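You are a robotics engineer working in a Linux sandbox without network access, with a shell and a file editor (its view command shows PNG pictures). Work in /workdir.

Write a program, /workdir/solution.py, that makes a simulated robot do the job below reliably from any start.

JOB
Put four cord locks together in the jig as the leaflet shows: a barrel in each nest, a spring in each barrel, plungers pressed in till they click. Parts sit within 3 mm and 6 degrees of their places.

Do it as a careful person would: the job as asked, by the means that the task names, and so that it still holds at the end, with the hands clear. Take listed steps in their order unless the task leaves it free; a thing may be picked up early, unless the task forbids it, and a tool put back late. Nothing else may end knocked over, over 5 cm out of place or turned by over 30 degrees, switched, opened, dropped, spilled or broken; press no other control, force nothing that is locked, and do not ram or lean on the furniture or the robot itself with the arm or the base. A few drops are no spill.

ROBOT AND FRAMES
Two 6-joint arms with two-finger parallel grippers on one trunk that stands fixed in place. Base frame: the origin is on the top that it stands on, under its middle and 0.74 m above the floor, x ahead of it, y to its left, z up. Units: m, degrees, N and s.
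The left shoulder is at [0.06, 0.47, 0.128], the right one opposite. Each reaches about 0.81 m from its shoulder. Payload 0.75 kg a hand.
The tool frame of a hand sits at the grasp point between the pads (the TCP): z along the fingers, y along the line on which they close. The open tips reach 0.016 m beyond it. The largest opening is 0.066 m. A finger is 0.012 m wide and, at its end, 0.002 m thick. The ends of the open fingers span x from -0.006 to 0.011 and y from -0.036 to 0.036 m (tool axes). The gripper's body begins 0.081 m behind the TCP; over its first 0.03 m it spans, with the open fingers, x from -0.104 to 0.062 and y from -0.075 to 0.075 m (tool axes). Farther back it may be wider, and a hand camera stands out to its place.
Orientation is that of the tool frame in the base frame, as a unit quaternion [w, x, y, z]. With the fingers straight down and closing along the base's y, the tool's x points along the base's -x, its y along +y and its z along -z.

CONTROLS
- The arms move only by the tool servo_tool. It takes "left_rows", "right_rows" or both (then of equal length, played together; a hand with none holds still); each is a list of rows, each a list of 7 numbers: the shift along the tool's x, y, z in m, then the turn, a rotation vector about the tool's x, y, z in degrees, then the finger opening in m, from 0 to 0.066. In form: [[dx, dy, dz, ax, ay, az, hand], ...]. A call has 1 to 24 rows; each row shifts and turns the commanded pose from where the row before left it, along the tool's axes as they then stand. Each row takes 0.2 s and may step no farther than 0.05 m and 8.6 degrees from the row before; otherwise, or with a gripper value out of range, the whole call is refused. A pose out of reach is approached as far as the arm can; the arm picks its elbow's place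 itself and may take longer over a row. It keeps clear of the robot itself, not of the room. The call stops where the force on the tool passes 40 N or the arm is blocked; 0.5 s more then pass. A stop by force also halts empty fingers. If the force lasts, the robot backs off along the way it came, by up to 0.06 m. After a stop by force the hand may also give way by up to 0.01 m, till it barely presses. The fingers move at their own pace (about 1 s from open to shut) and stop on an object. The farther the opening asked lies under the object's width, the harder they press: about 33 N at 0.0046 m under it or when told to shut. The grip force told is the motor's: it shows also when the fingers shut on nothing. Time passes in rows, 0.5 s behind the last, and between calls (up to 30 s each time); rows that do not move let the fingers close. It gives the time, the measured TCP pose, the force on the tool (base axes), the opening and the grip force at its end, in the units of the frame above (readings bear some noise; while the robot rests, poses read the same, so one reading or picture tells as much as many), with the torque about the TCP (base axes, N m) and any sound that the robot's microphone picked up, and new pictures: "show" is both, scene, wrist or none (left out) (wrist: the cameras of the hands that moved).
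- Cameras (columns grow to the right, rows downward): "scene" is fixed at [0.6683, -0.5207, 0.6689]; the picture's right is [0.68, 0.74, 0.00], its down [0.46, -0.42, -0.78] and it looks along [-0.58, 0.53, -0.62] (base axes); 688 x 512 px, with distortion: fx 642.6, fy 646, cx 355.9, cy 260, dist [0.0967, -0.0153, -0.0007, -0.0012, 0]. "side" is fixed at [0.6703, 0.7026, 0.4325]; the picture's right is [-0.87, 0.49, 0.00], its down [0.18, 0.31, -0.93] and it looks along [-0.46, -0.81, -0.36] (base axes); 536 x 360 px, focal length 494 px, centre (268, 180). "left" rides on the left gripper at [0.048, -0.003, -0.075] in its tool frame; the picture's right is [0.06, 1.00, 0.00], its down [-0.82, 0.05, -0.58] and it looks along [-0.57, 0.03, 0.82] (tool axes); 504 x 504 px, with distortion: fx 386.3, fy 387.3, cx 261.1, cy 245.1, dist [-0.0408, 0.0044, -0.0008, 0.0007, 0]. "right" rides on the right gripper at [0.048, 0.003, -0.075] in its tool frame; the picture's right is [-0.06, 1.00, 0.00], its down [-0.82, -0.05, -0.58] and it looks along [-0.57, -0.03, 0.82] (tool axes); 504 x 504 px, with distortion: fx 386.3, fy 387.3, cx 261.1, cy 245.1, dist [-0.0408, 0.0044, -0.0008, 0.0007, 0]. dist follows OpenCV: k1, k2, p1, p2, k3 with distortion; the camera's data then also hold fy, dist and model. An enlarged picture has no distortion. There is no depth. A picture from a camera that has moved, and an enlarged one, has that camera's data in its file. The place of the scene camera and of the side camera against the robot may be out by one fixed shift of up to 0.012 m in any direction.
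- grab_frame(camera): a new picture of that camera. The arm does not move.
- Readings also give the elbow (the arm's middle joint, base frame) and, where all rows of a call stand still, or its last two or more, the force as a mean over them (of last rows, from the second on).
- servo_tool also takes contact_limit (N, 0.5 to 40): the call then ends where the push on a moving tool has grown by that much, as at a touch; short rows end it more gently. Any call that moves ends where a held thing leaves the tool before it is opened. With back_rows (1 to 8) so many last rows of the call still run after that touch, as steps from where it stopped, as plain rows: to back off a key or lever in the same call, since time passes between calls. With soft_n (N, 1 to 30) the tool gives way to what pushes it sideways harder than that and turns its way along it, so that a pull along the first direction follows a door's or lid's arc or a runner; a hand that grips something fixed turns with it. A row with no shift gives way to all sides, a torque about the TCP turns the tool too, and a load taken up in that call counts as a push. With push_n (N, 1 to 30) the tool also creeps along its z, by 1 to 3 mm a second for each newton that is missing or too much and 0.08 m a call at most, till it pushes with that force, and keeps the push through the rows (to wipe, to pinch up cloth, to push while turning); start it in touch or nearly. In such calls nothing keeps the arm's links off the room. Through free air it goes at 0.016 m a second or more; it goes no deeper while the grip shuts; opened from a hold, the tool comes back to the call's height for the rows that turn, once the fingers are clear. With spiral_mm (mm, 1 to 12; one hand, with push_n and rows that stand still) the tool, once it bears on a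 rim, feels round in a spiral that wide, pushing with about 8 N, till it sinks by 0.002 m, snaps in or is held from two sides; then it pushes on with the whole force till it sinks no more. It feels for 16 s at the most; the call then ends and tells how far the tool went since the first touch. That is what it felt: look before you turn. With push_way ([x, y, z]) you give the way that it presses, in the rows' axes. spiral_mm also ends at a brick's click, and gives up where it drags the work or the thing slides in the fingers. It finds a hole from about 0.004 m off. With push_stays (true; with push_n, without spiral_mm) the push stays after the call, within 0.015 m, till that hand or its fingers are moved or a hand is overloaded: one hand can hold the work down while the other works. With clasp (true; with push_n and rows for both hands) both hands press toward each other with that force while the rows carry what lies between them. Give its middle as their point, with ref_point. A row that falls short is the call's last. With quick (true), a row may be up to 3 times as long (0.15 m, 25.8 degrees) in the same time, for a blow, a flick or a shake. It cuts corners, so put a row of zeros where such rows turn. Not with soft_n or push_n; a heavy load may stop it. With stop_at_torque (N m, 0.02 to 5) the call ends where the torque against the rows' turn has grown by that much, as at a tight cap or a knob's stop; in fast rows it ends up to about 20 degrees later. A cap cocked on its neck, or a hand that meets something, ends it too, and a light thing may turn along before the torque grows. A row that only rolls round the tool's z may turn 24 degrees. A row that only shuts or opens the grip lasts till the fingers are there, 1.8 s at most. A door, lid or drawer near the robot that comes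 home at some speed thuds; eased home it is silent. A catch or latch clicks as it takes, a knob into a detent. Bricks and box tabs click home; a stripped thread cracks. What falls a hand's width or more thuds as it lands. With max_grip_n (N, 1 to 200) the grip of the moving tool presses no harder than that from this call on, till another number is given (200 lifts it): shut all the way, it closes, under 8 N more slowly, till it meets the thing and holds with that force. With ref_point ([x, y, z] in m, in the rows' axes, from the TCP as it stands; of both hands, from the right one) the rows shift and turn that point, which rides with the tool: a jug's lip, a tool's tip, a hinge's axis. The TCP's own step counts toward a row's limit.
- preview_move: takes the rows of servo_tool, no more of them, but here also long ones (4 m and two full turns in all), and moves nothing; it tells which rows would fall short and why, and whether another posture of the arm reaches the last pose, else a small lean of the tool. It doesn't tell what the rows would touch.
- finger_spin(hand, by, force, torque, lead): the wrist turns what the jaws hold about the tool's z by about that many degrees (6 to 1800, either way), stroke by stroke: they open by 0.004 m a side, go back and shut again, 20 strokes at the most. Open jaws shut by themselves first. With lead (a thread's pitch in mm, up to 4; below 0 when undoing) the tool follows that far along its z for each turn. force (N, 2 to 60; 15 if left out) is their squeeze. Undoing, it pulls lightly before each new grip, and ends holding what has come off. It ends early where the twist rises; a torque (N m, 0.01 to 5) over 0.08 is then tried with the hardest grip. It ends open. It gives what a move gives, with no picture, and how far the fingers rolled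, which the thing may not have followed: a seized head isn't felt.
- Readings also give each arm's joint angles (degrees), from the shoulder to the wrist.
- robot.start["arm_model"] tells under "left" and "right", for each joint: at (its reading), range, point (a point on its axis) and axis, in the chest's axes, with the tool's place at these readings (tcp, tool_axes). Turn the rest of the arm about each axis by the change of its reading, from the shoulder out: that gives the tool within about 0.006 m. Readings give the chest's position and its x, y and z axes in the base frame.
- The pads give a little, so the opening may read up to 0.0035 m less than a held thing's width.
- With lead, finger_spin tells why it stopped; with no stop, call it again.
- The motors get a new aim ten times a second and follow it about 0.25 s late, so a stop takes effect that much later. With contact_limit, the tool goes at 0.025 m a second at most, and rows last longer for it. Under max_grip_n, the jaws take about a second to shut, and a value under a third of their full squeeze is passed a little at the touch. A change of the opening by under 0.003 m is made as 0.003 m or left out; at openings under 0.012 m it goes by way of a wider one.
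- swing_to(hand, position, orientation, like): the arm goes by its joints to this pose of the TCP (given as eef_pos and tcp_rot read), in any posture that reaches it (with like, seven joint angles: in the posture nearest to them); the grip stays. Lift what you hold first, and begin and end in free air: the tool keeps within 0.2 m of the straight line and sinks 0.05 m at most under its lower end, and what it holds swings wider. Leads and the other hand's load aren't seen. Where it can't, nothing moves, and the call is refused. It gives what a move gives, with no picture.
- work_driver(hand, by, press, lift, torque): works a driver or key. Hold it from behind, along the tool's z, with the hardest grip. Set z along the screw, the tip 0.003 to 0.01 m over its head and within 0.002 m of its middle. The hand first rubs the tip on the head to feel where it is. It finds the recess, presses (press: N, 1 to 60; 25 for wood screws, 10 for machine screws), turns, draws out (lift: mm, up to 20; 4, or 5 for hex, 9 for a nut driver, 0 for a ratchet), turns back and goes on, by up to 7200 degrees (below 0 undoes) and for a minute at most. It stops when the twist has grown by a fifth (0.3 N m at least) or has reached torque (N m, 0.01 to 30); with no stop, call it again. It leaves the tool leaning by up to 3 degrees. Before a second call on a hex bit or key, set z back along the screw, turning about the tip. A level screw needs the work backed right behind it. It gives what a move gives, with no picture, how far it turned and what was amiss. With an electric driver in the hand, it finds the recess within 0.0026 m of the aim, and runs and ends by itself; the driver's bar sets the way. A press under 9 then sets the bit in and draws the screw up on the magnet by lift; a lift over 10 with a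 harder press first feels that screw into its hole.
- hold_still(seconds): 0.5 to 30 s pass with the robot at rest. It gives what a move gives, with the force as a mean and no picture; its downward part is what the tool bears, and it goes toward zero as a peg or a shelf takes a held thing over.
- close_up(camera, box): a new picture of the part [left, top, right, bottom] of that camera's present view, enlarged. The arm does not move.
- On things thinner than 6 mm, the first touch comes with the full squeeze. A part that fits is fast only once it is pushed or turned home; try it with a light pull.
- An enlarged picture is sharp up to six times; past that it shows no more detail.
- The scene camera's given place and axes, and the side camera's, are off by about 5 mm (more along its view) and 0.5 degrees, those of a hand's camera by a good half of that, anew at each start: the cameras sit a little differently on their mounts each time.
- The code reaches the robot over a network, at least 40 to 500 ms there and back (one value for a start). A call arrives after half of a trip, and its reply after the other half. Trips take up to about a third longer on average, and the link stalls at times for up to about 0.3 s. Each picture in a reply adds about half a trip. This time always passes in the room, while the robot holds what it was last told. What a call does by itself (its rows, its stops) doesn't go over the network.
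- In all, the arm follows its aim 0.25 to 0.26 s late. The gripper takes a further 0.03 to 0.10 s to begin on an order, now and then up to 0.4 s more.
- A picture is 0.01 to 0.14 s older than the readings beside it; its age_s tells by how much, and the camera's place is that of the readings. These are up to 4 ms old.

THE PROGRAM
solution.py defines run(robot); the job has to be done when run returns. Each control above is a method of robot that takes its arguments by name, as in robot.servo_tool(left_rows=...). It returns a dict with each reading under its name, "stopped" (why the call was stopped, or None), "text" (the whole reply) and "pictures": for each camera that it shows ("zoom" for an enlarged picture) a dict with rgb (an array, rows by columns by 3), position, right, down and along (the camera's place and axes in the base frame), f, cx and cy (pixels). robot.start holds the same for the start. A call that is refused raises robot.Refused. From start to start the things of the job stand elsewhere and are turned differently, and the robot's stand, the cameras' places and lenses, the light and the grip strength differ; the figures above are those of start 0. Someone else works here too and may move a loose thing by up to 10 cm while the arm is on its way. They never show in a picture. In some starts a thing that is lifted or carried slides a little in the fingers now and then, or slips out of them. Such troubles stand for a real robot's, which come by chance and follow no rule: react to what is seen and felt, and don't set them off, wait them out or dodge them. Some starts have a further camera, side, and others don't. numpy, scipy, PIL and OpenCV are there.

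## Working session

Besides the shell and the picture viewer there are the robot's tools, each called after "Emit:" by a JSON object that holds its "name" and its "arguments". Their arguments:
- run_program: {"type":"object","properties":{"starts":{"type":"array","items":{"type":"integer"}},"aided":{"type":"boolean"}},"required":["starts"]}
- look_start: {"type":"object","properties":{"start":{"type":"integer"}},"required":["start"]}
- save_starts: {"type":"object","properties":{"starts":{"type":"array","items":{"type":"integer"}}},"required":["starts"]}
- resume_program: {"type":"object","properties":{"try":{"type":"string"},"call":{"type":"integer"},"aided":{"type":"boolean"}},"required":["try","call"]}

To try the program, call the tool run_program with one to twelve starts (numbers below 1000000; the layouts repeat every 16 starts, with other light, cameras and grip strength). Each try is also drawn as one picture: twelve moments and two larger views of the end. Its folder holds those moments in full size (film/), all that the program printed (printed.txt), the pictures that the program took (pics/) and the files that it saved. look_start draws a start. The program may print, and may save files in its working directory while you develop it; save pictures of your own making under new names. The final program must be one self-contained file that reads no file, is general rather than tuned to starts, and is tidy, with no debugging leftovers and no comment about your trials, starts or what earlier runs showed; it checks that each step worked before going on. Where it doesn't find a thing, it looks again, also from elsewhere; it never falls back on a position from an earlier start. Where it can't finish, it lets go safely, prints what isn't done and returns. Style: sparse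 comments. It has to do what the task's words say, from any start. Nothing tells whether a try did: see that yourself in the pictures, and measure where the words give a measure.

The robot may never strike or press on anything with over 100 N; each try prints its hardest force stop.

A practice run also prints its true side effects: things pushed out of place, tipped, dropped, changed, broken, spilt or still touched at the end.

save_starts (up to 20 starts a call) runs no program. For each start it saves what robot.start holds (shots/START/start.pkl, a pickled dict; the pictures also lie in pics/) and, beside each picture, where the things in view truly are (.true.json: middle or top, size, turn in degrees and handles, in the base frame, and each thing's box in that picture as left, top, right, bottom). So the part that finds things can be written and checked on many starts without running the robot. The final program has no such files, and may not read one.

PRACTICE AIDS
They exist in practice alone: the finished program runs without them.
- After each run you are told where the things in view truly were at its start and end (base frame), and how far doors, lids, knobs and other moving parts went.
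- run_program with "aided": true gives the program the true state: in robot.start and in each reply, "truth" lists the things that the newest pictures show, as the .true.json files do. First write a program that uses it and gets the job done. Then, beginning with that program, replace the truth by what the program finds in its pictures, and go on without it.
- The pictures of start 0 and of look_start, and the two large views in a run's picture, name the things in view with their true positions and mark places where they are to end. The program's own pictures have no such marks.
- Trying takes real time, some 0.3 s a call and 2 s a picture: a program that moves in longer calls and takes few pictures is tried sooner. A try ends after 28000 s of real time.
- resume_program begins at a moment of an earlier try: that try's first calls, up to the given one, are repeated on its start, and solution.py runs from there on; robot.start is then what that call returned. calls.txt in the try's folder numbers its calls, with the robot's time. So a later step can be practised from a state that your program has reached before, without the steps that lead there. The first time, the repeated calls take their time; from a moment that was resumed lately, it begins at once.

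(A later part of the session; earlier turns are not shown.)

View /workdir/tmp/o.png

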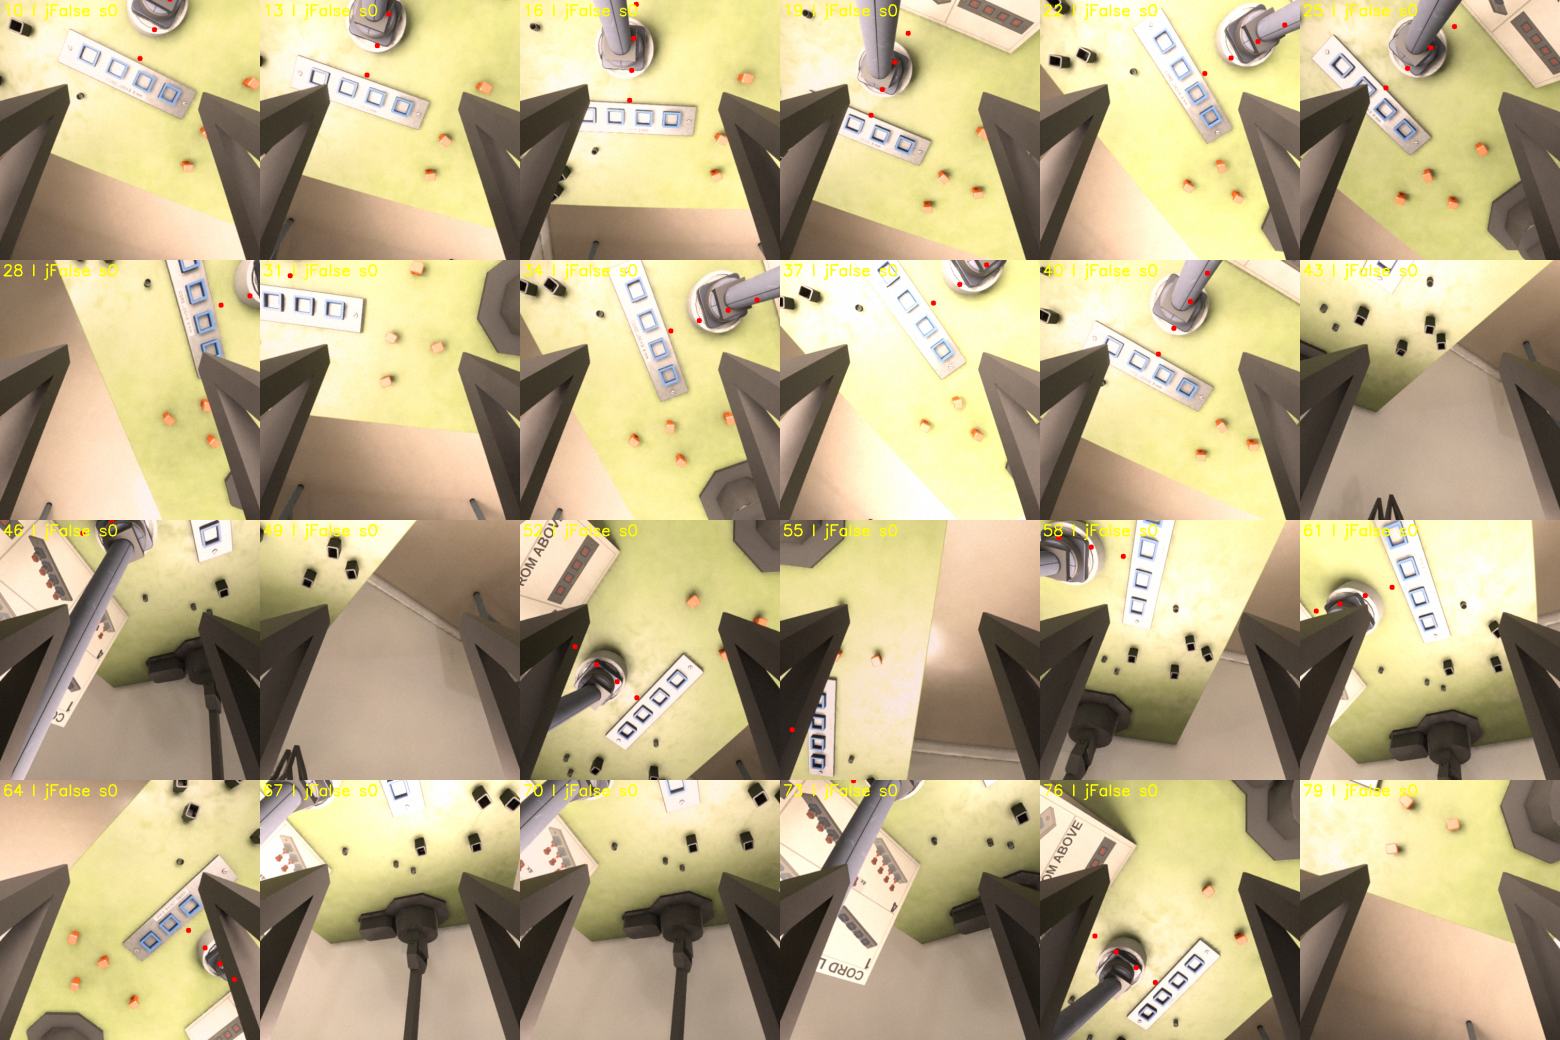

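```bash
cd /workdir && wc -l src/*.py && cat src/h_job.py
```

```text
  104 src/a_geom.py
  130 src/b_shape.py
  201 src/c_view.py
   36 src/d_kin.py
  260 src/e_arm.py
  120 src/f_room.py
  154 src/g_parts.py
  263 src/h_job.py
  466 src/i_work.py
 1734 total


# ---------------------------------------------------------------- the bench

def spot_jig(view):
    """A first guess at the jig's pose in the camera: four blue patches in a row at the nests' pitch."""
    red, green, blue = np.moveaxis(view.tone, 2, 0)
    mask = ((blue - red > 0.3) & (blue - green > 0.12) & (view.blind == 0)).astype(np.uint8)
    count, _, stats, _ = cv2.connectedComponentsWithStats(cv2.morphologyEx(mask, cv2.MORPH_CLOSE, np.ones((3, 3))))
    boxes = stats[1:][stats[1:, 4] > 80]
    if len(boxes) < 4:
        return
    spots = view.on_plane(boxes[:, :2] + boxes[:, 2:4] / 2, PLATE + NEST_DEPTH / 2)
    for a, b in itertools.combinations(spots, 2):
        scale = 3 * PITCH / norm(b - a)
        if 0.8 < scale < 1.25 and all(norm(spots - (a + (b - a) * k / 3)).min() < 10 * MM for k in (1, 2)):
            T = inv(view.pose) @ upright(*(a + b)[:2] / 2, PLATE, np.arctan2(*(b - a)[1::-1]))
            yield pose(T[:3, 3] * scale, T[:3, :3])


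def shows(view, nest, kind):
    """Whether a picture shows a part seated in the nest, whose pose is given in the camera's frame."""
    if kind is SPRING:
        # Deep in the barrel its top turn shows as a bright ring.
        ring, top = about('z', np.arange(40) * 9 * DEG)[:, :, 0] * MM, UP * (kind.seat + kind.height - 1.3 * MM)
        coil = top + 5.6 * ring
        ring = ring[~BARREL.shape.hides(coil, inv(nest)[:3, 3]) & view.sees(view.project(apply(nest, coil)))]
        if len(ring) < 16:
            return False
        centres = top + np.array([(x, y, 0) for x in range(-6, 7) for y in range(-6, 7)]) * MM / 3
        inner, wire, outer = (sample(view.tone, view.project(apply(nest, (centres[:, None] + radius * ring).reshape(-1, 3)))
                                     .reshape(len(centres), -1, 2)).mean(2) for radius in (4.7, 5.6, 6.5))
        note('   ring', len(ring), float(np.median(wire - (inner + outer) / 2, axis=1).max()))
        return np.median(wire - (inner + outer) / 2, axis=1).max() > 0.115
    around = [(NEST, nest)] + [(BARREL.shape, nest)] * (kind is PLUNGER)
    fit = Fit(view, [(kind.shape, np.eye(4))], nest @ pose(UP * kind.seat), spread_of(1, 1), around)
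    note('   seated', kind.name, fit.support, fit.count)
    if fit.count < 60 or fit.support < 0.45:
        return False
    body, hue = silhouette(view, kind.shape, fit.T), view.tone[..., 0] - view.tone[..., 2]
    inside = (cv2.erode(body, disc(5)) > 0) & (view.blind == 0)
    if kind is PLUNGER:
        return np.mean(hue[inside] > 0.25) > 0.33
    # A barrel hides the far side of the nest's blue rim.
    pixels = view.project(apply(nest, np.concatenate(np.linspace(RIM, np.roll(RIM, 1, axis=0), 15))))
    col, row = np.round(pixels[view.sees(pixels)]).astype(int).T
    hidden, free = (-hue[row, col][where[row, col]] for where in (inside, cv2.dilate(body, disc(5)) == 0))
    return fit.support > 0.52 and min(len(hidden), len(free)) > 4 and np.median(hidden) < 0.5 * np.median(free)


class Bench:
    """What is known of the jig and the parts, and how to find out more."""

    def __init__(self, robot):
        self.robot, self.calibration, self.room = robot, Calibration(), Room()
        self.arms = [Arm(robot, name, self.calibration) for name in ('left', 'right')]
        self.jig_known = False
        self.parts = []
        self.filled = [[] for _ in NESTS]
        self.view, self.first_views, self.random = None, [], np.random.default_rng(0)

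    # ------------------------------------------------------------ getting about

    def posts(self, skip=None):
        """The jig, what is in it and the loose parts as upright cylinders, but for one part or one nest's content."""
        if not self.jig_known:
            return []
        jig = self.calibration.jig()
        posts = [(*apply(jig, (x, 0, 0))[:2], 0.038, PLATE) for x in np.linspace(-1, 1, 6) * (PLATE_HALF[0] - 0.024)]
        for number, nest in enumerate(NESTS):
            x, y = (jig @ nest)[:2, 3]
            posts.append((x, y, 0.021, PLATE + NEST_DEPTH))
            if number != skip:
                posts += [(x, y, 0.015, PLATE + kind.seat + kind.height) for kind in self.filled[number]]
        return posts + [part.post() for part in self.parts if part is not skip]

    def points(self, arm):
        points = hand_points(max(arm.opening, arm.grip))
        if arm.load:
            points = np.r_[points, np.c_[apply(arm.hold, arm.load.corners[:, :3]), arm.load.corners[:, 3]]]
        return points

    def go(self, arm, q):
        for _ in range(4):
            try:
                return arm.travel(self.room.route(arm, q, self.points(arm), self.posts()))
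            except Barred:
                if np.abs(arm.barred[-1] - q).max() < 3 * DEG:
                    break
        raise Trouble('the %s arm cannot get there' % arm.name)

    def park(self, arm):
        self.go(arm, arm.joints(pose((0.36, 0.44 * arm.side, 0.32), DOWN)))
        arm.parked = True

    def use(self, arm):
        """Only one arm is over the table at a time."""
        for other in self.arms:
            if other is not arm and not other.parked:
                self.park(other)
        arm.parked = False
        return arm

    def wake(self, arm):
        """Up from the first pose, and to the side."""
        toward = (arm.tool()[:3, 3] - arm.chain.shoulder)[:2]
        x, y = arm.chain.shoulder[:2] + unit(toward) * np.clip(norm(toward), 0.33, 0.4)
        arm.swing(arm.joints(pose((x, np.clip(y, -0.44, 0.44), 0.32), arm.tool()[:3, :3])))
        self.park(arm)

    def look_at(self, arm, aim, distance, yaws, row=-0.3):
        """Looks from the best clear pose that shows a point above the fingers, from about this distance."""
        yaw, tilt, far = np.array(list(itertools.product(yaws, np.array([0, -15, 15, 30, 45]) * DEG, (1, 1.2, 1.5, 2)))).T
        spots = apply(arm.mount, unit(np.array([0, row, 1])) * distance * far[:, None])
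        turns = about('z', yaw) @ DOWN @ about('y', -tilt)
        qs = arm.joints(np.array([pose(aim - R @ spot, R) for R, spot in zip(turns, spots)]))
        room = self.room.clearance(arm, qs, self.points(arm), self.posts())
        cost = np.abs(tilt) / (15 * DEG) + 8 * far + np.abs((qs - arm.q) / arm.PACE).max(1) / 15 \
            + np.maximum(20 * MM - room, 0) / (5 * MM) + 100 * (room < 3 * MM)
        if room[cost.argmin()] < 3 * MM:
            return self.explore(arm, aim[:2], 0.1)
        self.go(arm, qs[cost.argmin()])
        return self.look(arm)

    def look(self, arm):
        self.view = arm.look()
        return self.view

    def in_hand(self, arm):
        return [(arm.load.shape, inv(arm.mount) @ arm.hold)] if arm.load else []

    def explore(self, arm, centre, width, heights=(0.2, 0.32)):
        """Looks from the clear spot that shows most of what has been seen least around the centre."""
        dx, dy, spin = self.random.uniform(-0.5, 0.5, 3) * (0.08, 0.08, 45)
        poses = np.array([pose((x + dx, arm.side * y + dy, z), about('z', (yaw + spin) * DEG) @ DOWN @ about('y', tilt * DEG))
                          for x in np.arange(-0.04, 0.4, 0.08) for y in np.arange(0.02, 0.4, 0.08) for z in heights
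                          for yaw in range(0, 360, 45) for tilt in (-20, 0, 20)])
        qs = arm.joints(poses)
        points = np.r_[self.points(arm), self.room.OPEN_HAND]
        clear = np.concatenate([self.room.clearance(arm, some, points, self.posts()) for some in np.split(qs, 10)]) > 15 * MM
        if not clear.any():
            raise Trouble('no clear place to look from')
        cells = self.room.cells[::4, ::4].reshape(-1, 3)
        worth = np.exp(-(norm(cells[:, :2] - centre) / width) ** 4) * 0.3 ** self.room.looks[::4, ::4].ravel() \
            * np.where(self.room.depth(cells) < 0.03, 1, 0.3)
        cells, worth = cells[worth > 0.01 * worth.max()], worth[worth > 0.01 * worth.max()]
        view = copy.copy(self.view or self.look(arm))
        view.mask_fingers(inv(arm.mount), arm.opening if arm.load else WIDE)
        gains = [self.room.shown(view, T @ arm.mount, cells) @ worth / (60 + np.abs((q - arm.q) / arm.PACE).max())
                 for T, q in zip(poses[clear], qs[clear])]
        self.go(arm, qs[clear][np.argmax(gains)])
        if not arm.load and arm.grip < WIDE:
            arm.set_fingers(WIDE)
        return self.look(arm)

    # ------------------------------------------------------------ the jig

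    def jig_group(self):
        return [(NEST, nest) for nest in NESTS] + [(kind.shape, shifted(nest, UP * kind.seat))
                                                   for nest, kinds in zip(NESTS, self.filled)
                                                   for kind in kinds if kind is not SPRING]

    def see_jig(self, arm, view):
        """Fits the jig in a picture and refines the calibration by it."""
        calibration, group, spread, others = self.calibration, self.jig_group(), spread_of(10, 3), self.in_hand(arm)

        def expected(state):
            return inv(arm.tool(state) @ arm.mount) @ calibration.jig(state)

        def in_sight(T):
            return view.sees(view.project(apply(T, [nest[:3, 3] for nest in NESTS]))).sum()

        fit = search(view, group, [expected(calibration.state)], spread, others, 30) if arm.sightings > 2 else None
        if not fit or fit.support < 0.72:
            seeds = [expected(state) for state in calibration.guesses(30)] if self.jig_known else []
            # Until the arm is known, a part of the row could be taken for another.
            if not arm.sightings:
                seeds = [T for T in seeds + list(spot_jig(view)) if in_sight(T) == 4]
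            fit = search(view, group, seeds, spread, others, radius=40, keep=6)
        if not fit or fit.support < (0.55 if arm.sightings > 2 else 0.68) or fit.count < 90 or lean_of(view.pose @ fit.T) > 15 * DEG \
                or (not arm.sightings and in_sight(fit.T) < 4):
            return None
        seen = view.pose @ fit.T
        if not self.jig_known:
            calibration.state[-3:], self.jig_known = (*seen[:2, 3], yaw_of(seen)), True
        elif seen[:3, 0] @ calibration.jig()[:3, 0] < 0:
            fit = Fit(view, group, fit.T @ upright(0, 0, 0, np.pi), spread, reaches=(2,))
        noise = 2 * fit.cov + np.diag(spread_of(0.5, 0.2) ** 2)
        if not calibration.update(lambda state: twist(inv(expected(state)) @ fit.T), noise):
            return None
        arm.sightings += 1
        view.pose = arm.tool() @ arm.mount
        return fit

    def draw_map(self):
        """Maps the top afresh from the first pictures, as each new one tells better where they were taken."""
        self.room.erase()
        for nest, along in itertools.product(NESTS, (-0.02, 0.02)):
            self.room.clear(self.calibration.jig() @ nest @ upright(along, 0), 0.045)
        for arm, read, view in self.first_views:
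            view.pose = arm.tool(read=read) @ arm.mount
            self.room.add(view)

    def calibrate(self, arm):
        """Finds the jig from high up, then looks at it from closer by and from several sides."""
        def learn(view):
            self.room.looks += self.room.shown(view, view.pose, self.room.cells)
            if self.see_jig(arm, view) or arm.sightings > 3:
                self.first_views.append((arm, arm.read, view.slim()))
                self.draw_map()

        self.use(arm)
        for attempt in range(8):
            jig = self.calibration.jig()
            if not self.jig_known:
                learn(self.explore(arm, (0.15, 0), 0.1 + 0.04 * attempt, heights=(0.32,)))
            elif not arm.sightings:
                learn(self.look_at(arm, jig[:3, 3], 0.34, yaw_of(jig) + (25 * attempt + np.array([90, 270])) * DEG))
        if not arm.sightings:
            raise Trouble('the jig was not found')
        for distance, along, turned in ((0.26, 0, 0), (0.19, 0.03, 35), (0.17, -0.03, -30)):
            jig = self.calibration.jig()
            across = yaw_of(jig) + (turned + np.array([90, 270])) * DEG
            if turned:
                learn(self.explore(arm, jig[:2, 3], 0.2))
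            learn(self.look_at(arm, apply(jig, (along, 0, 0)), distance, across))
        if arm.sightings < 3:
            raise Trouble('the %s camera does not see the jig well' % arm.name)
        self.room.looks[:] = 0

    # ------------------------------------------------------------ the parts

    def see_parts(self, arm, view, fallen=None):
        """Brings the list of loose parts and the map up to date by a picture."""
        self.room.looks += self.room.shown(view, view.pose, self.room.cells)
        self.room.add(view)
        jig = inv(view.pose) @ self.calibration.jig()
        taken = np.zeros_like(view.blind)
        for shape, T in [(shape, jig @ place) for shape, place in self.jig_group()] + self.in_hand(arm):
            taken |= silhouette(view, shape, T)
        table = view.table[1]
        found = find_parts(view, table, self.calibration.jig(), cv2.dilate(taken, disc(7)), self.parts, fallen)
        for old in list(self.parts):
            T = inv(view.pose) @ old.T
            if 0.05 < T[2, 3] < old.distance + 0.1 and view.sees(view.project(apply(T, old.kind.shape.vertices))).all() \
                    and table[silhouette(view, old.kind.shape, T) > 0].mean() > 0.9 \
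                    and stands_out(view, table, old.kind, T) < 0.25:
                self.parts.remove(old)
        for part in found:
            same = [old for old in self.parts
                    if norm(old.middle[:2] - part.middle[:2]) < 0.9 * (old.kind.head[1] + part.kind.head[1]) + 2 * MM]
            for old in same:
                if old.kind is part.kind:
                    old.sightings = part.sightings = old.sightings + 1
            if all(part.distance < old.distance + 0.04 if part.kind is old.kind else part.score > old.score for old in same):
                self.parts = [old for old in self.parts if old not in same] + [part]
                self.room.clear(pose(part.middle), 0.026)
        return found

    def survey(self, arm, centre, width, fallen=None):
        view = self.explore(self.use(arm), centre, width)
        self.see_jig(arm, view)
        self.see_parts(arm, view, fallen)
```

```bash
cd /workdir && cat src/c_view.py src/b_shape.py && cat runs/023_start38/notes.txt | head -50; ls runs/023_start38/pics | head -50
```

```text
# ---------------------------------------------------------------- pictures

class View:
    """One picture with its lens and the camera's pose."""
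    BORDER = 60

    def __init__(self, picture):
        self.rgb = np.asarray(picture['rgb'], np.uint8)
        self.pose = pose(picture['position'], Rotation.from_matrix(
            np.array([picture['right'], picture['down'], picture['along']]).T).as_matrix())
        self.f = np.array([picture['f'], picture.get('fy', picture['f'])], float)
        self.centre = np.array([picture['cx'], picture['cy']], float) - 0.5
        self.dist = np.array(picture.get('dist', np.zeros(5)), float)
        self.size = np.array(self.rgb.shape[1::-1])
        self.tone = cv2.GaussianBlur(np.log(self.rgb.astype(np.float32) + 20), (0, 0), 0.6)
        self.blind = np.zeros(self.rgb.shape[:2], np.uint8)

    def ridges(self):
        """For eight directions, where the picture has an edge across that direction."""
        dx, dy = (cv2.Sobel(self.tone, cv2.CV_32F, *order, scale=1.4 / 8) for order in ((1, 0), (0, 1)))
        maps = []
        for angle in np.arange(8) * np.pi / 8:
            slope = (dx * np.float32(np.cos(angle)) + dy * np.float32(np.sin(angle))) ** 2
            slope = slope[..., 0] + slope[..., 1] + slope[..., 2]
            clear = slope / (slope + 0.08 ** 2) * (self.blind == 0)
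            maps.append(np.pad(cv2.GaussianBlur(clear, (0, 0), 1.2) - cv2.GaussianBlur(clear, (0, 0), 5), self.BORDER))
        return maps

    def table(self):
        """The pixels that surely show the bare green top, and those that do so with its glare and deep shade."""
        tone = cv2.GaussianBlur(self.tone, (0, 0), 1.2)
        red, green, blue = np.moveaxis(tone, 2, 0)
        tint, greenish = green - (red + blue) / 2, (green > red - 0.03) & (green >= blue) & (self.blind == 0)
        likely = greenish & (tint > 0.08)
        if likely.mean() < 0.02:
            return likely & False, likely & False
        sure = likely & (tint > 0.5 * np.median(tint[likely])) & (green > np.median(green[likely]) - 0.7)
        smooth = greenish & ((tint > 0.015) | (self.rgb[..., 1] > 245)) \
            & (norm(np.concatenate(np.gradient(tone, axis=(0, 1)), axis=2)) < 0.043)
        count, patches = cv2.connectedComponents(cv2.morphologyEx(smooth.astype(np.uint8), cv2.MORPH_OPEN, disc(7)))
        joined = np.bincount(patches[sure], minlength=count) > 0.15 * np.bincount(patches.ravel(), minlength=count)
        return sure, sure | (joined[patches] & (patches > 0))

    def slim(self):
        """A copy that keeps only what mapping needs."""
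        view = copy.copy(self)
        view.table, view.rgb, view.tone, view.ridges = self.table, None, None, None
        return view

    def project(self, points):
        """Pixels of points given in the camera's frame."""
        x, y = np.clip(points[:, :2] / np.maximum(points[:, 2:], 1e-4), -1.6, 1.6).T
        k1, k2, p1, p2, k3 = self.dist
        r2 = x * x + y * y
        gain = 1 + r2 * (k1 + r2 * (k2 + r2 * k3))
        return np.c_[x * gain + 2 * p1 * x * y + p2 * (r2 + 2 * x * x),
                     y * gain + 2 * p2 * x * y + p1 * (r2 + 2 * y * y)] * self.f + self.centre

    def rays(self, pixels):
        matrix = np.array([[self.f[0], 0, self.centre[0]], [0, self.f[1], self.centre[1]], [0, 0, 1]])
        flat = cv2.undistortPoints(np.array(pixels, float).reshape(-1, 1, 2), matrix, self.dist)[:, 0]
        return np.c_[flat, np.ones(len(flat))]

    def on_plane(self, pixels, height):
        rays = self.rays(pixels) @ self.pose[:3, :3].T
        return self.pose[:3, 3] + rays * (height - self.pose[2, 3]) / np.minimum(rays[:, 2:], -0.05)

    def mask_fingers(self, tool, opening):
        self.blind = np.zeros_like(self.blind)
        for outer, tip, inner in self.project(apply(tool, finger_lines(opening).reshape(-1, 3))).reshape(2, 3, 2, 2):
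            ends = [line[0] + 1000 * unit(line[1] - line[0]) for line in (inner, outer)]
            cv2.fillPoly(self.blind, [np.array([outer[0], *tip, *ends], np.int32)], 1)
        self.blind = cv2.dilate(self.blind, np.ones((7, 7), np.uint8))
        for stale in ('ridges', 'table'):
            self.__dict__.pop(stale, None)

    def sees(self, pixels, margin=3):
        inside = ((pixels >= margin) & (pixels <= self.size - 1 - margin)).all(1)
        col, row = np.clip(np.round(pixels).astype(int), 0, self.size - 1).T
        return inside & (self.blind[row, col] == 0)


def sample(image, pixels):
    pixels = pixels.astype(np.float32)
    return cv2.remap(image, pixels[..., 0], pixels[..., 1], cv2.INTER_LINEAR, borderMode=cv2.BORDER_REPLICATE)


def disc(diameter):
    return cv2.getStructuringElement(cv2.MORPH_ELLIPSE, (int(diameter) | 1,) * 2)


class Outline:
    """Points on the visible edges of a rigid group [(shape, place in the group)] standing at T in the camera."""

    def __init__(self, view, group, T, others=(), spacing=4.0):
        points, along, edge = [], [], []
        for number, (shape, place) in enumerate(group):
            ids = shape.edges(inv(T @ place)[:3, 3])
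            start, end = apply(place, shape.start[ids]), apply(place, shape.end[ids])
            length = norm(view.project(apply(T, end)) - view.project(apply(T, start)))
            count = np.minimum(np.round(length / spacing + 0.2), 60).astype(int)
            which = np.repeat(np.arange(len(ids)), count)
            share = (np.arange(len(which)) - np.repeat(np.cumsum(count) - count, count) + 0.5) / count[which]
            points.append(start[which] + share[:, None] * (end - start)[which])
            along.append(unit(end - start)[which])
            edge.append(ids[which] + 10000 * number)
        points, along, edge = np.concatenate(points), np.concatenate(along), np.concatenate(edge)
        seen = apply(T, points)
        keep = view.sees(view.project(seen)) & (seen[:, 2] > 0.02)
        for shape, at in [(shape, T @ place) for shape, place in group] + list(others):
            pixels, cover = view.project(seen), view.project(apply(at, shape.vertices))
            near = keep & ((pixels >= cover.min(0) - 1) & (pixels <= cover.max(0) + 1)).all(1)
            if near.any():
                keep[near] = ~shape.hides(apply(inv(at), seen[near]), inv(at)[:3, 3])
        self.view, self.points, self.along, self.edge = view, points[keep], along[keep], edge[keep]

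    def pixels(self, T):
        return self.view.project(apply(T, self.points))

    def normals(self, T):
        step = unit(self.view.project(apply(T, self.points + self.along * 1e-4)) - self.pixels(T))
        return np.c_[step[:, 1], -step[:, 0]]

    def slopes(self, T, offsets):
        """Contrast across each point at the given offsets, averaged with its neighbours on the same edge."""
        pixels, normals = self.pixels(T), self.normals(T)
        spots = pixels[:, None] + offsets[None, :, None] * normals[:, None]
        slope = sample(self.view.tone, spots + 0.7 * normals[:, None]) - \
            sample(self.view.tone, spots - 0.7 * normals[:, None])
        total, count = slope.copy(), np.ones(len(slope))
        for k in (-2, -1, 1, 2):
            same = np.roll(self.edge, k) == self.edge
            total[same] += np.roll(slope, k, axis=0)[same]
            count += same
        return norm(total) / count[:, None]

    def jacobian(self, T):
        pixels, normals = self.pixels(T), self.normals(T)
        return np.stack([np.einsum('nj,nj->n', self.pixels(T @ untwist(step)) - pixels, normals)
                         for step in np.eye(6) * 1e-5], axis=1) / 1e-5

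    def misses(self, T, reach):
        """For each point the offset to the likeliest edge in the picture, and how clear that edge is."""
        offsets = np.arange(-reach - 1, reach + 1.01, 0.5)
        slope = self.slopes(T, offsets)
        inner = slope[:, 1:-1]
        peak = (inner >= slope[:, :-2]) & (inner > slope[:, 2:])
        worth = peak * inner / (inner + 0.15) * np.exp(-0.5 * (offsets[1:-1] / (0.6 * reach)) ** 2)
        best = worth.argmax(1) + 1
        low, mid, high = (slope[np.arange(len(slope)), best + k] for k in (-1, 0, 1))
        miss = offsets[best] + 0.25 * np.clip((high - low) / np.maximum(2 * mid - low - high, 1e-6), -2, 2)
        return miss, (worth.max(1) > 0) * mid ** 2 / (mid ** 2 + 0.06 ** 2)


class Fit:
    """Moves a group from T until its edges lie on the picture's. `spread` tells how far T may be off."""

    def __init__(self, view, group, T, spread, others=(), reaches=(8, 6, 4, 3, 2, 2), prior=None):
        prior = T if prior is None else prior
        stiffness = np.diag(np.asarray(spread, float) ** -2)
        self.T, self.support, self.count, self.cov = T, 0.0, 0, np.linalg.inv(stiffness)
        for reach in reaches:
            outline = Outline(view, group, T, others)
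            if len(outline.points) < 12:
                return
            miss, clear = outline.misses(T, reach)
            J, off, step = outline.jacobian(T), twist(inv(prior) @ T), np.zeros(6)
            for width in np.linspace(0.6, 0.25, 5) * reach:
                weight = clear / (1 + ((miss - J @ step) / width) ** 2) ** 2 / (0.6 * reach) ** 2
                normal = J.T @ (J * weight[:, None]) + stiffness
                step = np.linalg.solve(normal, J.T @ (weight * miss) - stiffness @ off)
            T = T @ untwist(step)
        self.T, self.count, self.cov = T, len(miss), np.linalg.inv(normal)
        self.support = float(np.mean(clear * np.exp(-0.5 * ((miss - J @ step) / 0.7) ** 2)))

    def evidence(self):
        return (self.support - 0.35) * np.sqrt(self.count)


def search(view, group, seeds, spread, others=(), radius=20, keep=3, prior=None):
    """Slides each seed's outline over the picture, fits from the best few places and returns the best fit."""
    found, width = [], 2 * radius + 1
    for T in seeds:
        outline = Outline(view, group, T, others)
        if len(outline.points) < 12:
            continue
        normals = outline.normals(T)
        ways = np.round(np.arctan2(normals[:, 1], normals[:, 0]) / (np.pi / 8)).astype(int) % 8
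        corners = np.round(outline.pixels(T)).astype(int) + View.BORDER - radius
        score = sum(view.ridges[way][row:row + width, col:col + width] for way, (col, row) in zip(ways, corners))
        depth = apply(T, outline.points)[:, 2].mean()
        for row, col in np.argwhere((score == ndimage.maximum_filter(score, 7)) & (score >= 0.6 * score.max())):
            shift = np.r_[(np.array([col, row]) - radius) / view.f * depth, 0]
            found.append((score[row, col] / (len(ways) + 10), shifted(T, shift), T if prior is None else prior))
    found.sort(key=lambda entry: -entry[0])
    fits = [Fit(view, group, start, spread, others, prior=centre) for _, start, centre in found[:keep]]
    return max(fits, key=Fit.evidence, default=None)


# ---------------------------------------------------------------- shapes

class Shape:
    """A skin over rounded rectangles (half x, half y, corner radius, z; mm), listed from the outside in.
    A cord hole (half y, z, radius) shows as a circle on both long sides."""

    def __init__(self, rings, steps=3, creases=(), hole=None):
        rings = np.array(rings, float) * MM
        quarter = np.repeat(np.arange(4), steps + 1)
        angle = (quarter + np.tile(np.linspace(0, 1, steps + 1), 4)) * np.pi / 2
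        side = np.array([(1, 1), (-1, 1), (-1, -1), (1, -1)])[quarter]
        grid = np.array([np.c_[side * (hx - r + 1e-6, hy - r + 1e-6) + r * np.c_[np.cos(angle), np.sin(angle)],
                               np.full(len(angle), z)] for hx, hy, r, z in rings])
        ahead = np.roll(grid, -1, axis=1)
        quads = np.stack([grid[:-1], ahead[:-1], ahead[1:], grid[1:]], axis=2)
        normals = unit(np.cross(quads[:, :, 2] - quads[:, :, 0], quads[:, :, 3] - quads[:, :, 1]))
        closed = np.concatenate([np.broadcast_to(-UP, normals[:1].shape), normals,
                                 np.broadcast_to(UP, normals[:1].shape)])
        crease = np.zeros(grid.shape[:2], bool)
        crease[list(creases)] = True
        self.vertices = grid.reshape(-1, 3)
        self.quads, self.normals = quads.reshape(-1, 4, 3), normals.reshape(-1, 3)
        self.start = np.concatenate([grid, grid[:-1]]).reshape(-1, 3)
        self.end = np.concatenate([ahead, grid[1:]]).reshape(-1, 3)
        self.faces = np.stack([np.concatenate([closed[:-1], np.roll(normals, 1, axis=1)]).reshape(-1, 3),
                               np.concatenate([closed[1:], normals]).reshape(-1, 3)], axis=1)
        self.crease = np.r_[crease.ravel(), np.zeros(len(self.normals), bool)]
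        for sign in (1, -1) if hole else ():
            circle = (about('y', np.arange(12) * np.pi / 6) @ UP * hole[2] + (0, sign * hole[0], hole[1])) * MM
            self.start, self.end = np.r_[self.start, circle], np.r_[self.end, np.roll(circle, 1, axis=0)]
            self.faces = np.r_[self.faces, np.tile((0, sign, 0), (12, 2, 1))]
            self.crease = np.r_[self.crease, np.ones(12, bool)]
        for (hx, hy, radius, z), sign in (rings[-1], 1), (rings[0], -1):
            x, y = np.array([hx, hy]) - 0.3 * radius * (sign < 0)
            self.quads = np.r_[self.quads, [[(x, y, z), (-x, y, z), (-x, -y, z), (x, -y, z)][::sign]]]
            self.normals = np.r_[self.normals, [UP * sign]]

    def edges(self, eye):
        """Indices of the outlines and creases that face the eye."""
        facing = np.einsum('nkj,nj->nk', self.faces, eye - self.start) > 0
        outline = facing[:, 0] != facing[:, 1]
        return np.flatnonzero(outline | (self.crease & facing.all(1)))

    def hides(self, points, eye):
        front = np.einsum('nj,nj->n', self.normals, eye - self.quads[:, 0]) > 0
        quads, normals = self.quads[front], self.normals[front]
        rays = unit(eye - points)
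        reach = (np.einsum('nj,nj->n', normals, quads[:, 0]) - points @ normals.T) / (rays @ normals.T + 1e-12)
        hit = reach > 0.3 * MM
        for k in range(4):
            inward = np.cross(normals, quads[:, (k + 1) % 4] - quads[:, k])
            hit &= points @ inward.T + reach * (rays @ inward.T) >= np.einsum('nj,nj->n', inward, quads[:, k])
        return hit.any(1)


class Wire:
    """Bare lines that are always in sight."""

    def __init__(self, lines):
        self.start, self.end, self.vertices = lines[:, 0], lines[:, 1], lines.reshape(-1, 3)

    def edges(self, eye):
        return np.arange(len(self.start))

    def hides(self, points, eye):
        return np.zeros(len(points), bool)


def finger_lines(opening):
    """Outer ridge, tip and inner ridge of each finger in the tool's frame."""
    lines = np.array([[(8.5, 2.5, 15.5), (14.7, 14.3, -14)], [(8.5, 0, 15.5), (-1.2, 0, 15.5)],
                      [(-1.2, 0, 15.5), (-15.2, 3.8, -24)]]) * MM + (0, opening / 2, 0)
    return np.r_[lines, lines * (1, -1, 1)]


def hand_points(opening):
    """Points on the hand in the tool's frame, each with the room it needs."""
    half = opening / 2 / MM
    finger = [(x, half + y, z, room) for z, xs, ys, room in
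              ((15.5, (-1, 8.5), (0, 2.5), 1), (0, (-7, 12), (1.5, 9), 3), (-14, (-12, 15), (3, 14.5), 4),
               (-40, (-21, 20), (5, 25), 7), (-66, (-30, 27), (5, 40), 9)) for x in xs for y in ys]
    rail = [(x, y, z, 10) for x in (-35, 0, 35) for y in (25, max(55, half + 42)) for z in (-81, -120)]
    bracket = [(x, y, z, 10) for x, z in ((-70, -81), (-104, -88), (-104, -120), (-80, -150), (62, -72), (62, -100))
               for y in (0, 24)]
    wrist = [(x, y, z, 10) for x, y in ((-38, 0), (-27, 27), (0, 38), (27, 27), (38, 0)) for z in (-160, -205)]
    points = np.array(finger + rail + bracket + wrist) * MM
    return np.r_[points, points * (1, -1, 1, 1)]


class Kind:
    """A sort of part. In mm: the half sizes of its head and its foot, its height, how high up the fingers take it,
    and above the jig's plate the rim that it enters, its foot when it is let go and its foot at the end.
    `bar` is the score from which a patch of a picture counts as one; `falls` are the leans and rolls (degrees)
    in which it may lie when it has fallen over."""

    def __init__(self, name, shape, head, foot, height, hold, rim, release, seat, bar, falls):
        self.name, self.shape, self.bar, self.head, self.foot = name, shape, bar, np.array(head) * MM, np.array(foot) * MM
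        self.height, self.hold, self.rim, self.release, self.seat = np.array([height, hold, rim, release, seat]) * MM
        self.round = head[0] == head[1]
        self.middle = UP * self.height / 2
        self.corners = np.array([(x * half[0], y * half[1], z, MM) for half, z in ((self.foot, 0), (self.head, self.height))
                                 for x in (-1, 1) for y in (-1, 1)])
        self.rests = []
        for lean, roll in np.array([(0, 0), *falls]) * DEG:
            R = about('y', lean) @ about('z', roll)
            self.rests.append(pose(-R @ self.middle - UP * ((shape.vertices - self.middle) @ R[2]).min(), R))


BARREL = Kind('barrel', Shape([(11.4, 9.9, 2.8, 0), (12, 10.5, 3.4, 0.6), (12, 10.5, 3.4, 31.4), (11.4, 9.9, 2.8, 32),
                               (9.85, 8.25, 2.5, 32), (8.75, 7.15, 1.4, 30.9), (8.75, 7.15, 1.4, 14)],
                              creases=(0, 2, 5), hole=(10.5, 24.75, 4.05)),
              head=(12, 10.5), foot=(12, 10.5), height=32, hold=22, rim=11.6, release=0.5, seat=0, bar=1.48,
              falls=[(90, 0), (90, 90), (180, 0), (90, 45), (90, -45), (70, 0), (70, 90), (110, 0), (110, 90)])
SPRING = Kind('spring', Shape([(5.8, 5.8, 5.8, 0.7), (6.3, 6.3, 6.3, 1.2), (6.3, 6.3, 6.3, 14.8), (5.8, 5.8, 5.8, 15.3),
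                               (5.3, 5.3, 5.3, 14.8), (5.3, 5.3, 5.3, 1.2)], steps=5, creases=(5,)),
              head=(6.3, 6.3), foot=(6.3, 6.3), height=16, hold=13.5, rim=32, release=23.5, seat=3, bar=1.6,
              falls=[(90, 90)])
PLUNGER = Kind('plunger', Shape([(7.8, 6.1, 1.4, 0), (8.4, 6.7, 2, 0.6), (8.4, 6.7, 2, 20), (10.5, 9, 3, 20),
                                 (10.5, 9, 3, 26.5), (9, 7.5, 1.5, 28)], creases=(0, 4, 5), hole=(6.7, 9.75, 4)),
               head=(10.5, 9), foot=(8.4, 6.7), height=28, hold=24, rim=32, release=21.5, seat=19, bar=1.5,
               falls=[(84, 0), (84, 90), (180, 0)])
KINDS = BARREL, SPRING, PLUNGER
NEST = Shape([(17.5, 16, 2.5, 0), (17.5, 16, 2.5, 11.6), (13.85, 12.35, 1, 11.6), (12.35, 10.85, 0.2, 10.1),
              (12.35, 10.85, 0.2, 0)], creases=(1, 3))
RIM = np.array([(15.7, 14.2, 11.6), (-15.7, 14.2, 11.6), (-15.7, -14.2, 11.6), (15.7, -14.2, 11.6)]) * MM
PAD = np.array([3, 0, 13]) * MM
PITCH, PLATE, PLATE_HALF, NEST_DEPTH = 56 * MM, 10 * MM, np.array([132, 30]) * MM, 11.6 * MM
NESTS = [upright((k - 1.5) * PITCH, 0) for k in range(4)]
TROUBLE the jig was not found
TROUBLE the jig was not found
TROUBLE the jig was not found
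000_left.json
000_left.png
000_right.json
000_right.png
000_scene.json
000_scene.png
000_side.json
000_side.png
009_left.json
009_left.png
013_left.json
013_left.png
016_left.json
016_left.png
020_left.json
020_left.png
023_left.json
023_left.png
027_left.json
027_left.png
030_left.json
030_left.png
034_left.json
034_left.png
037_left.json
037_left.png
041_left.json
041_left.png
044_left.json
044_left.png
048_left.json
048_left.png
051_left.json
051_left.png
055_left.json
055_left.png
059_left.json
059_left.png
062_left.json
062_left.png
066_left.json
066_left.png
069_left.json
069_left.png
073_left.json
073_left.png
077_left.json
077_left.png
081_left.json
081_left.png
```

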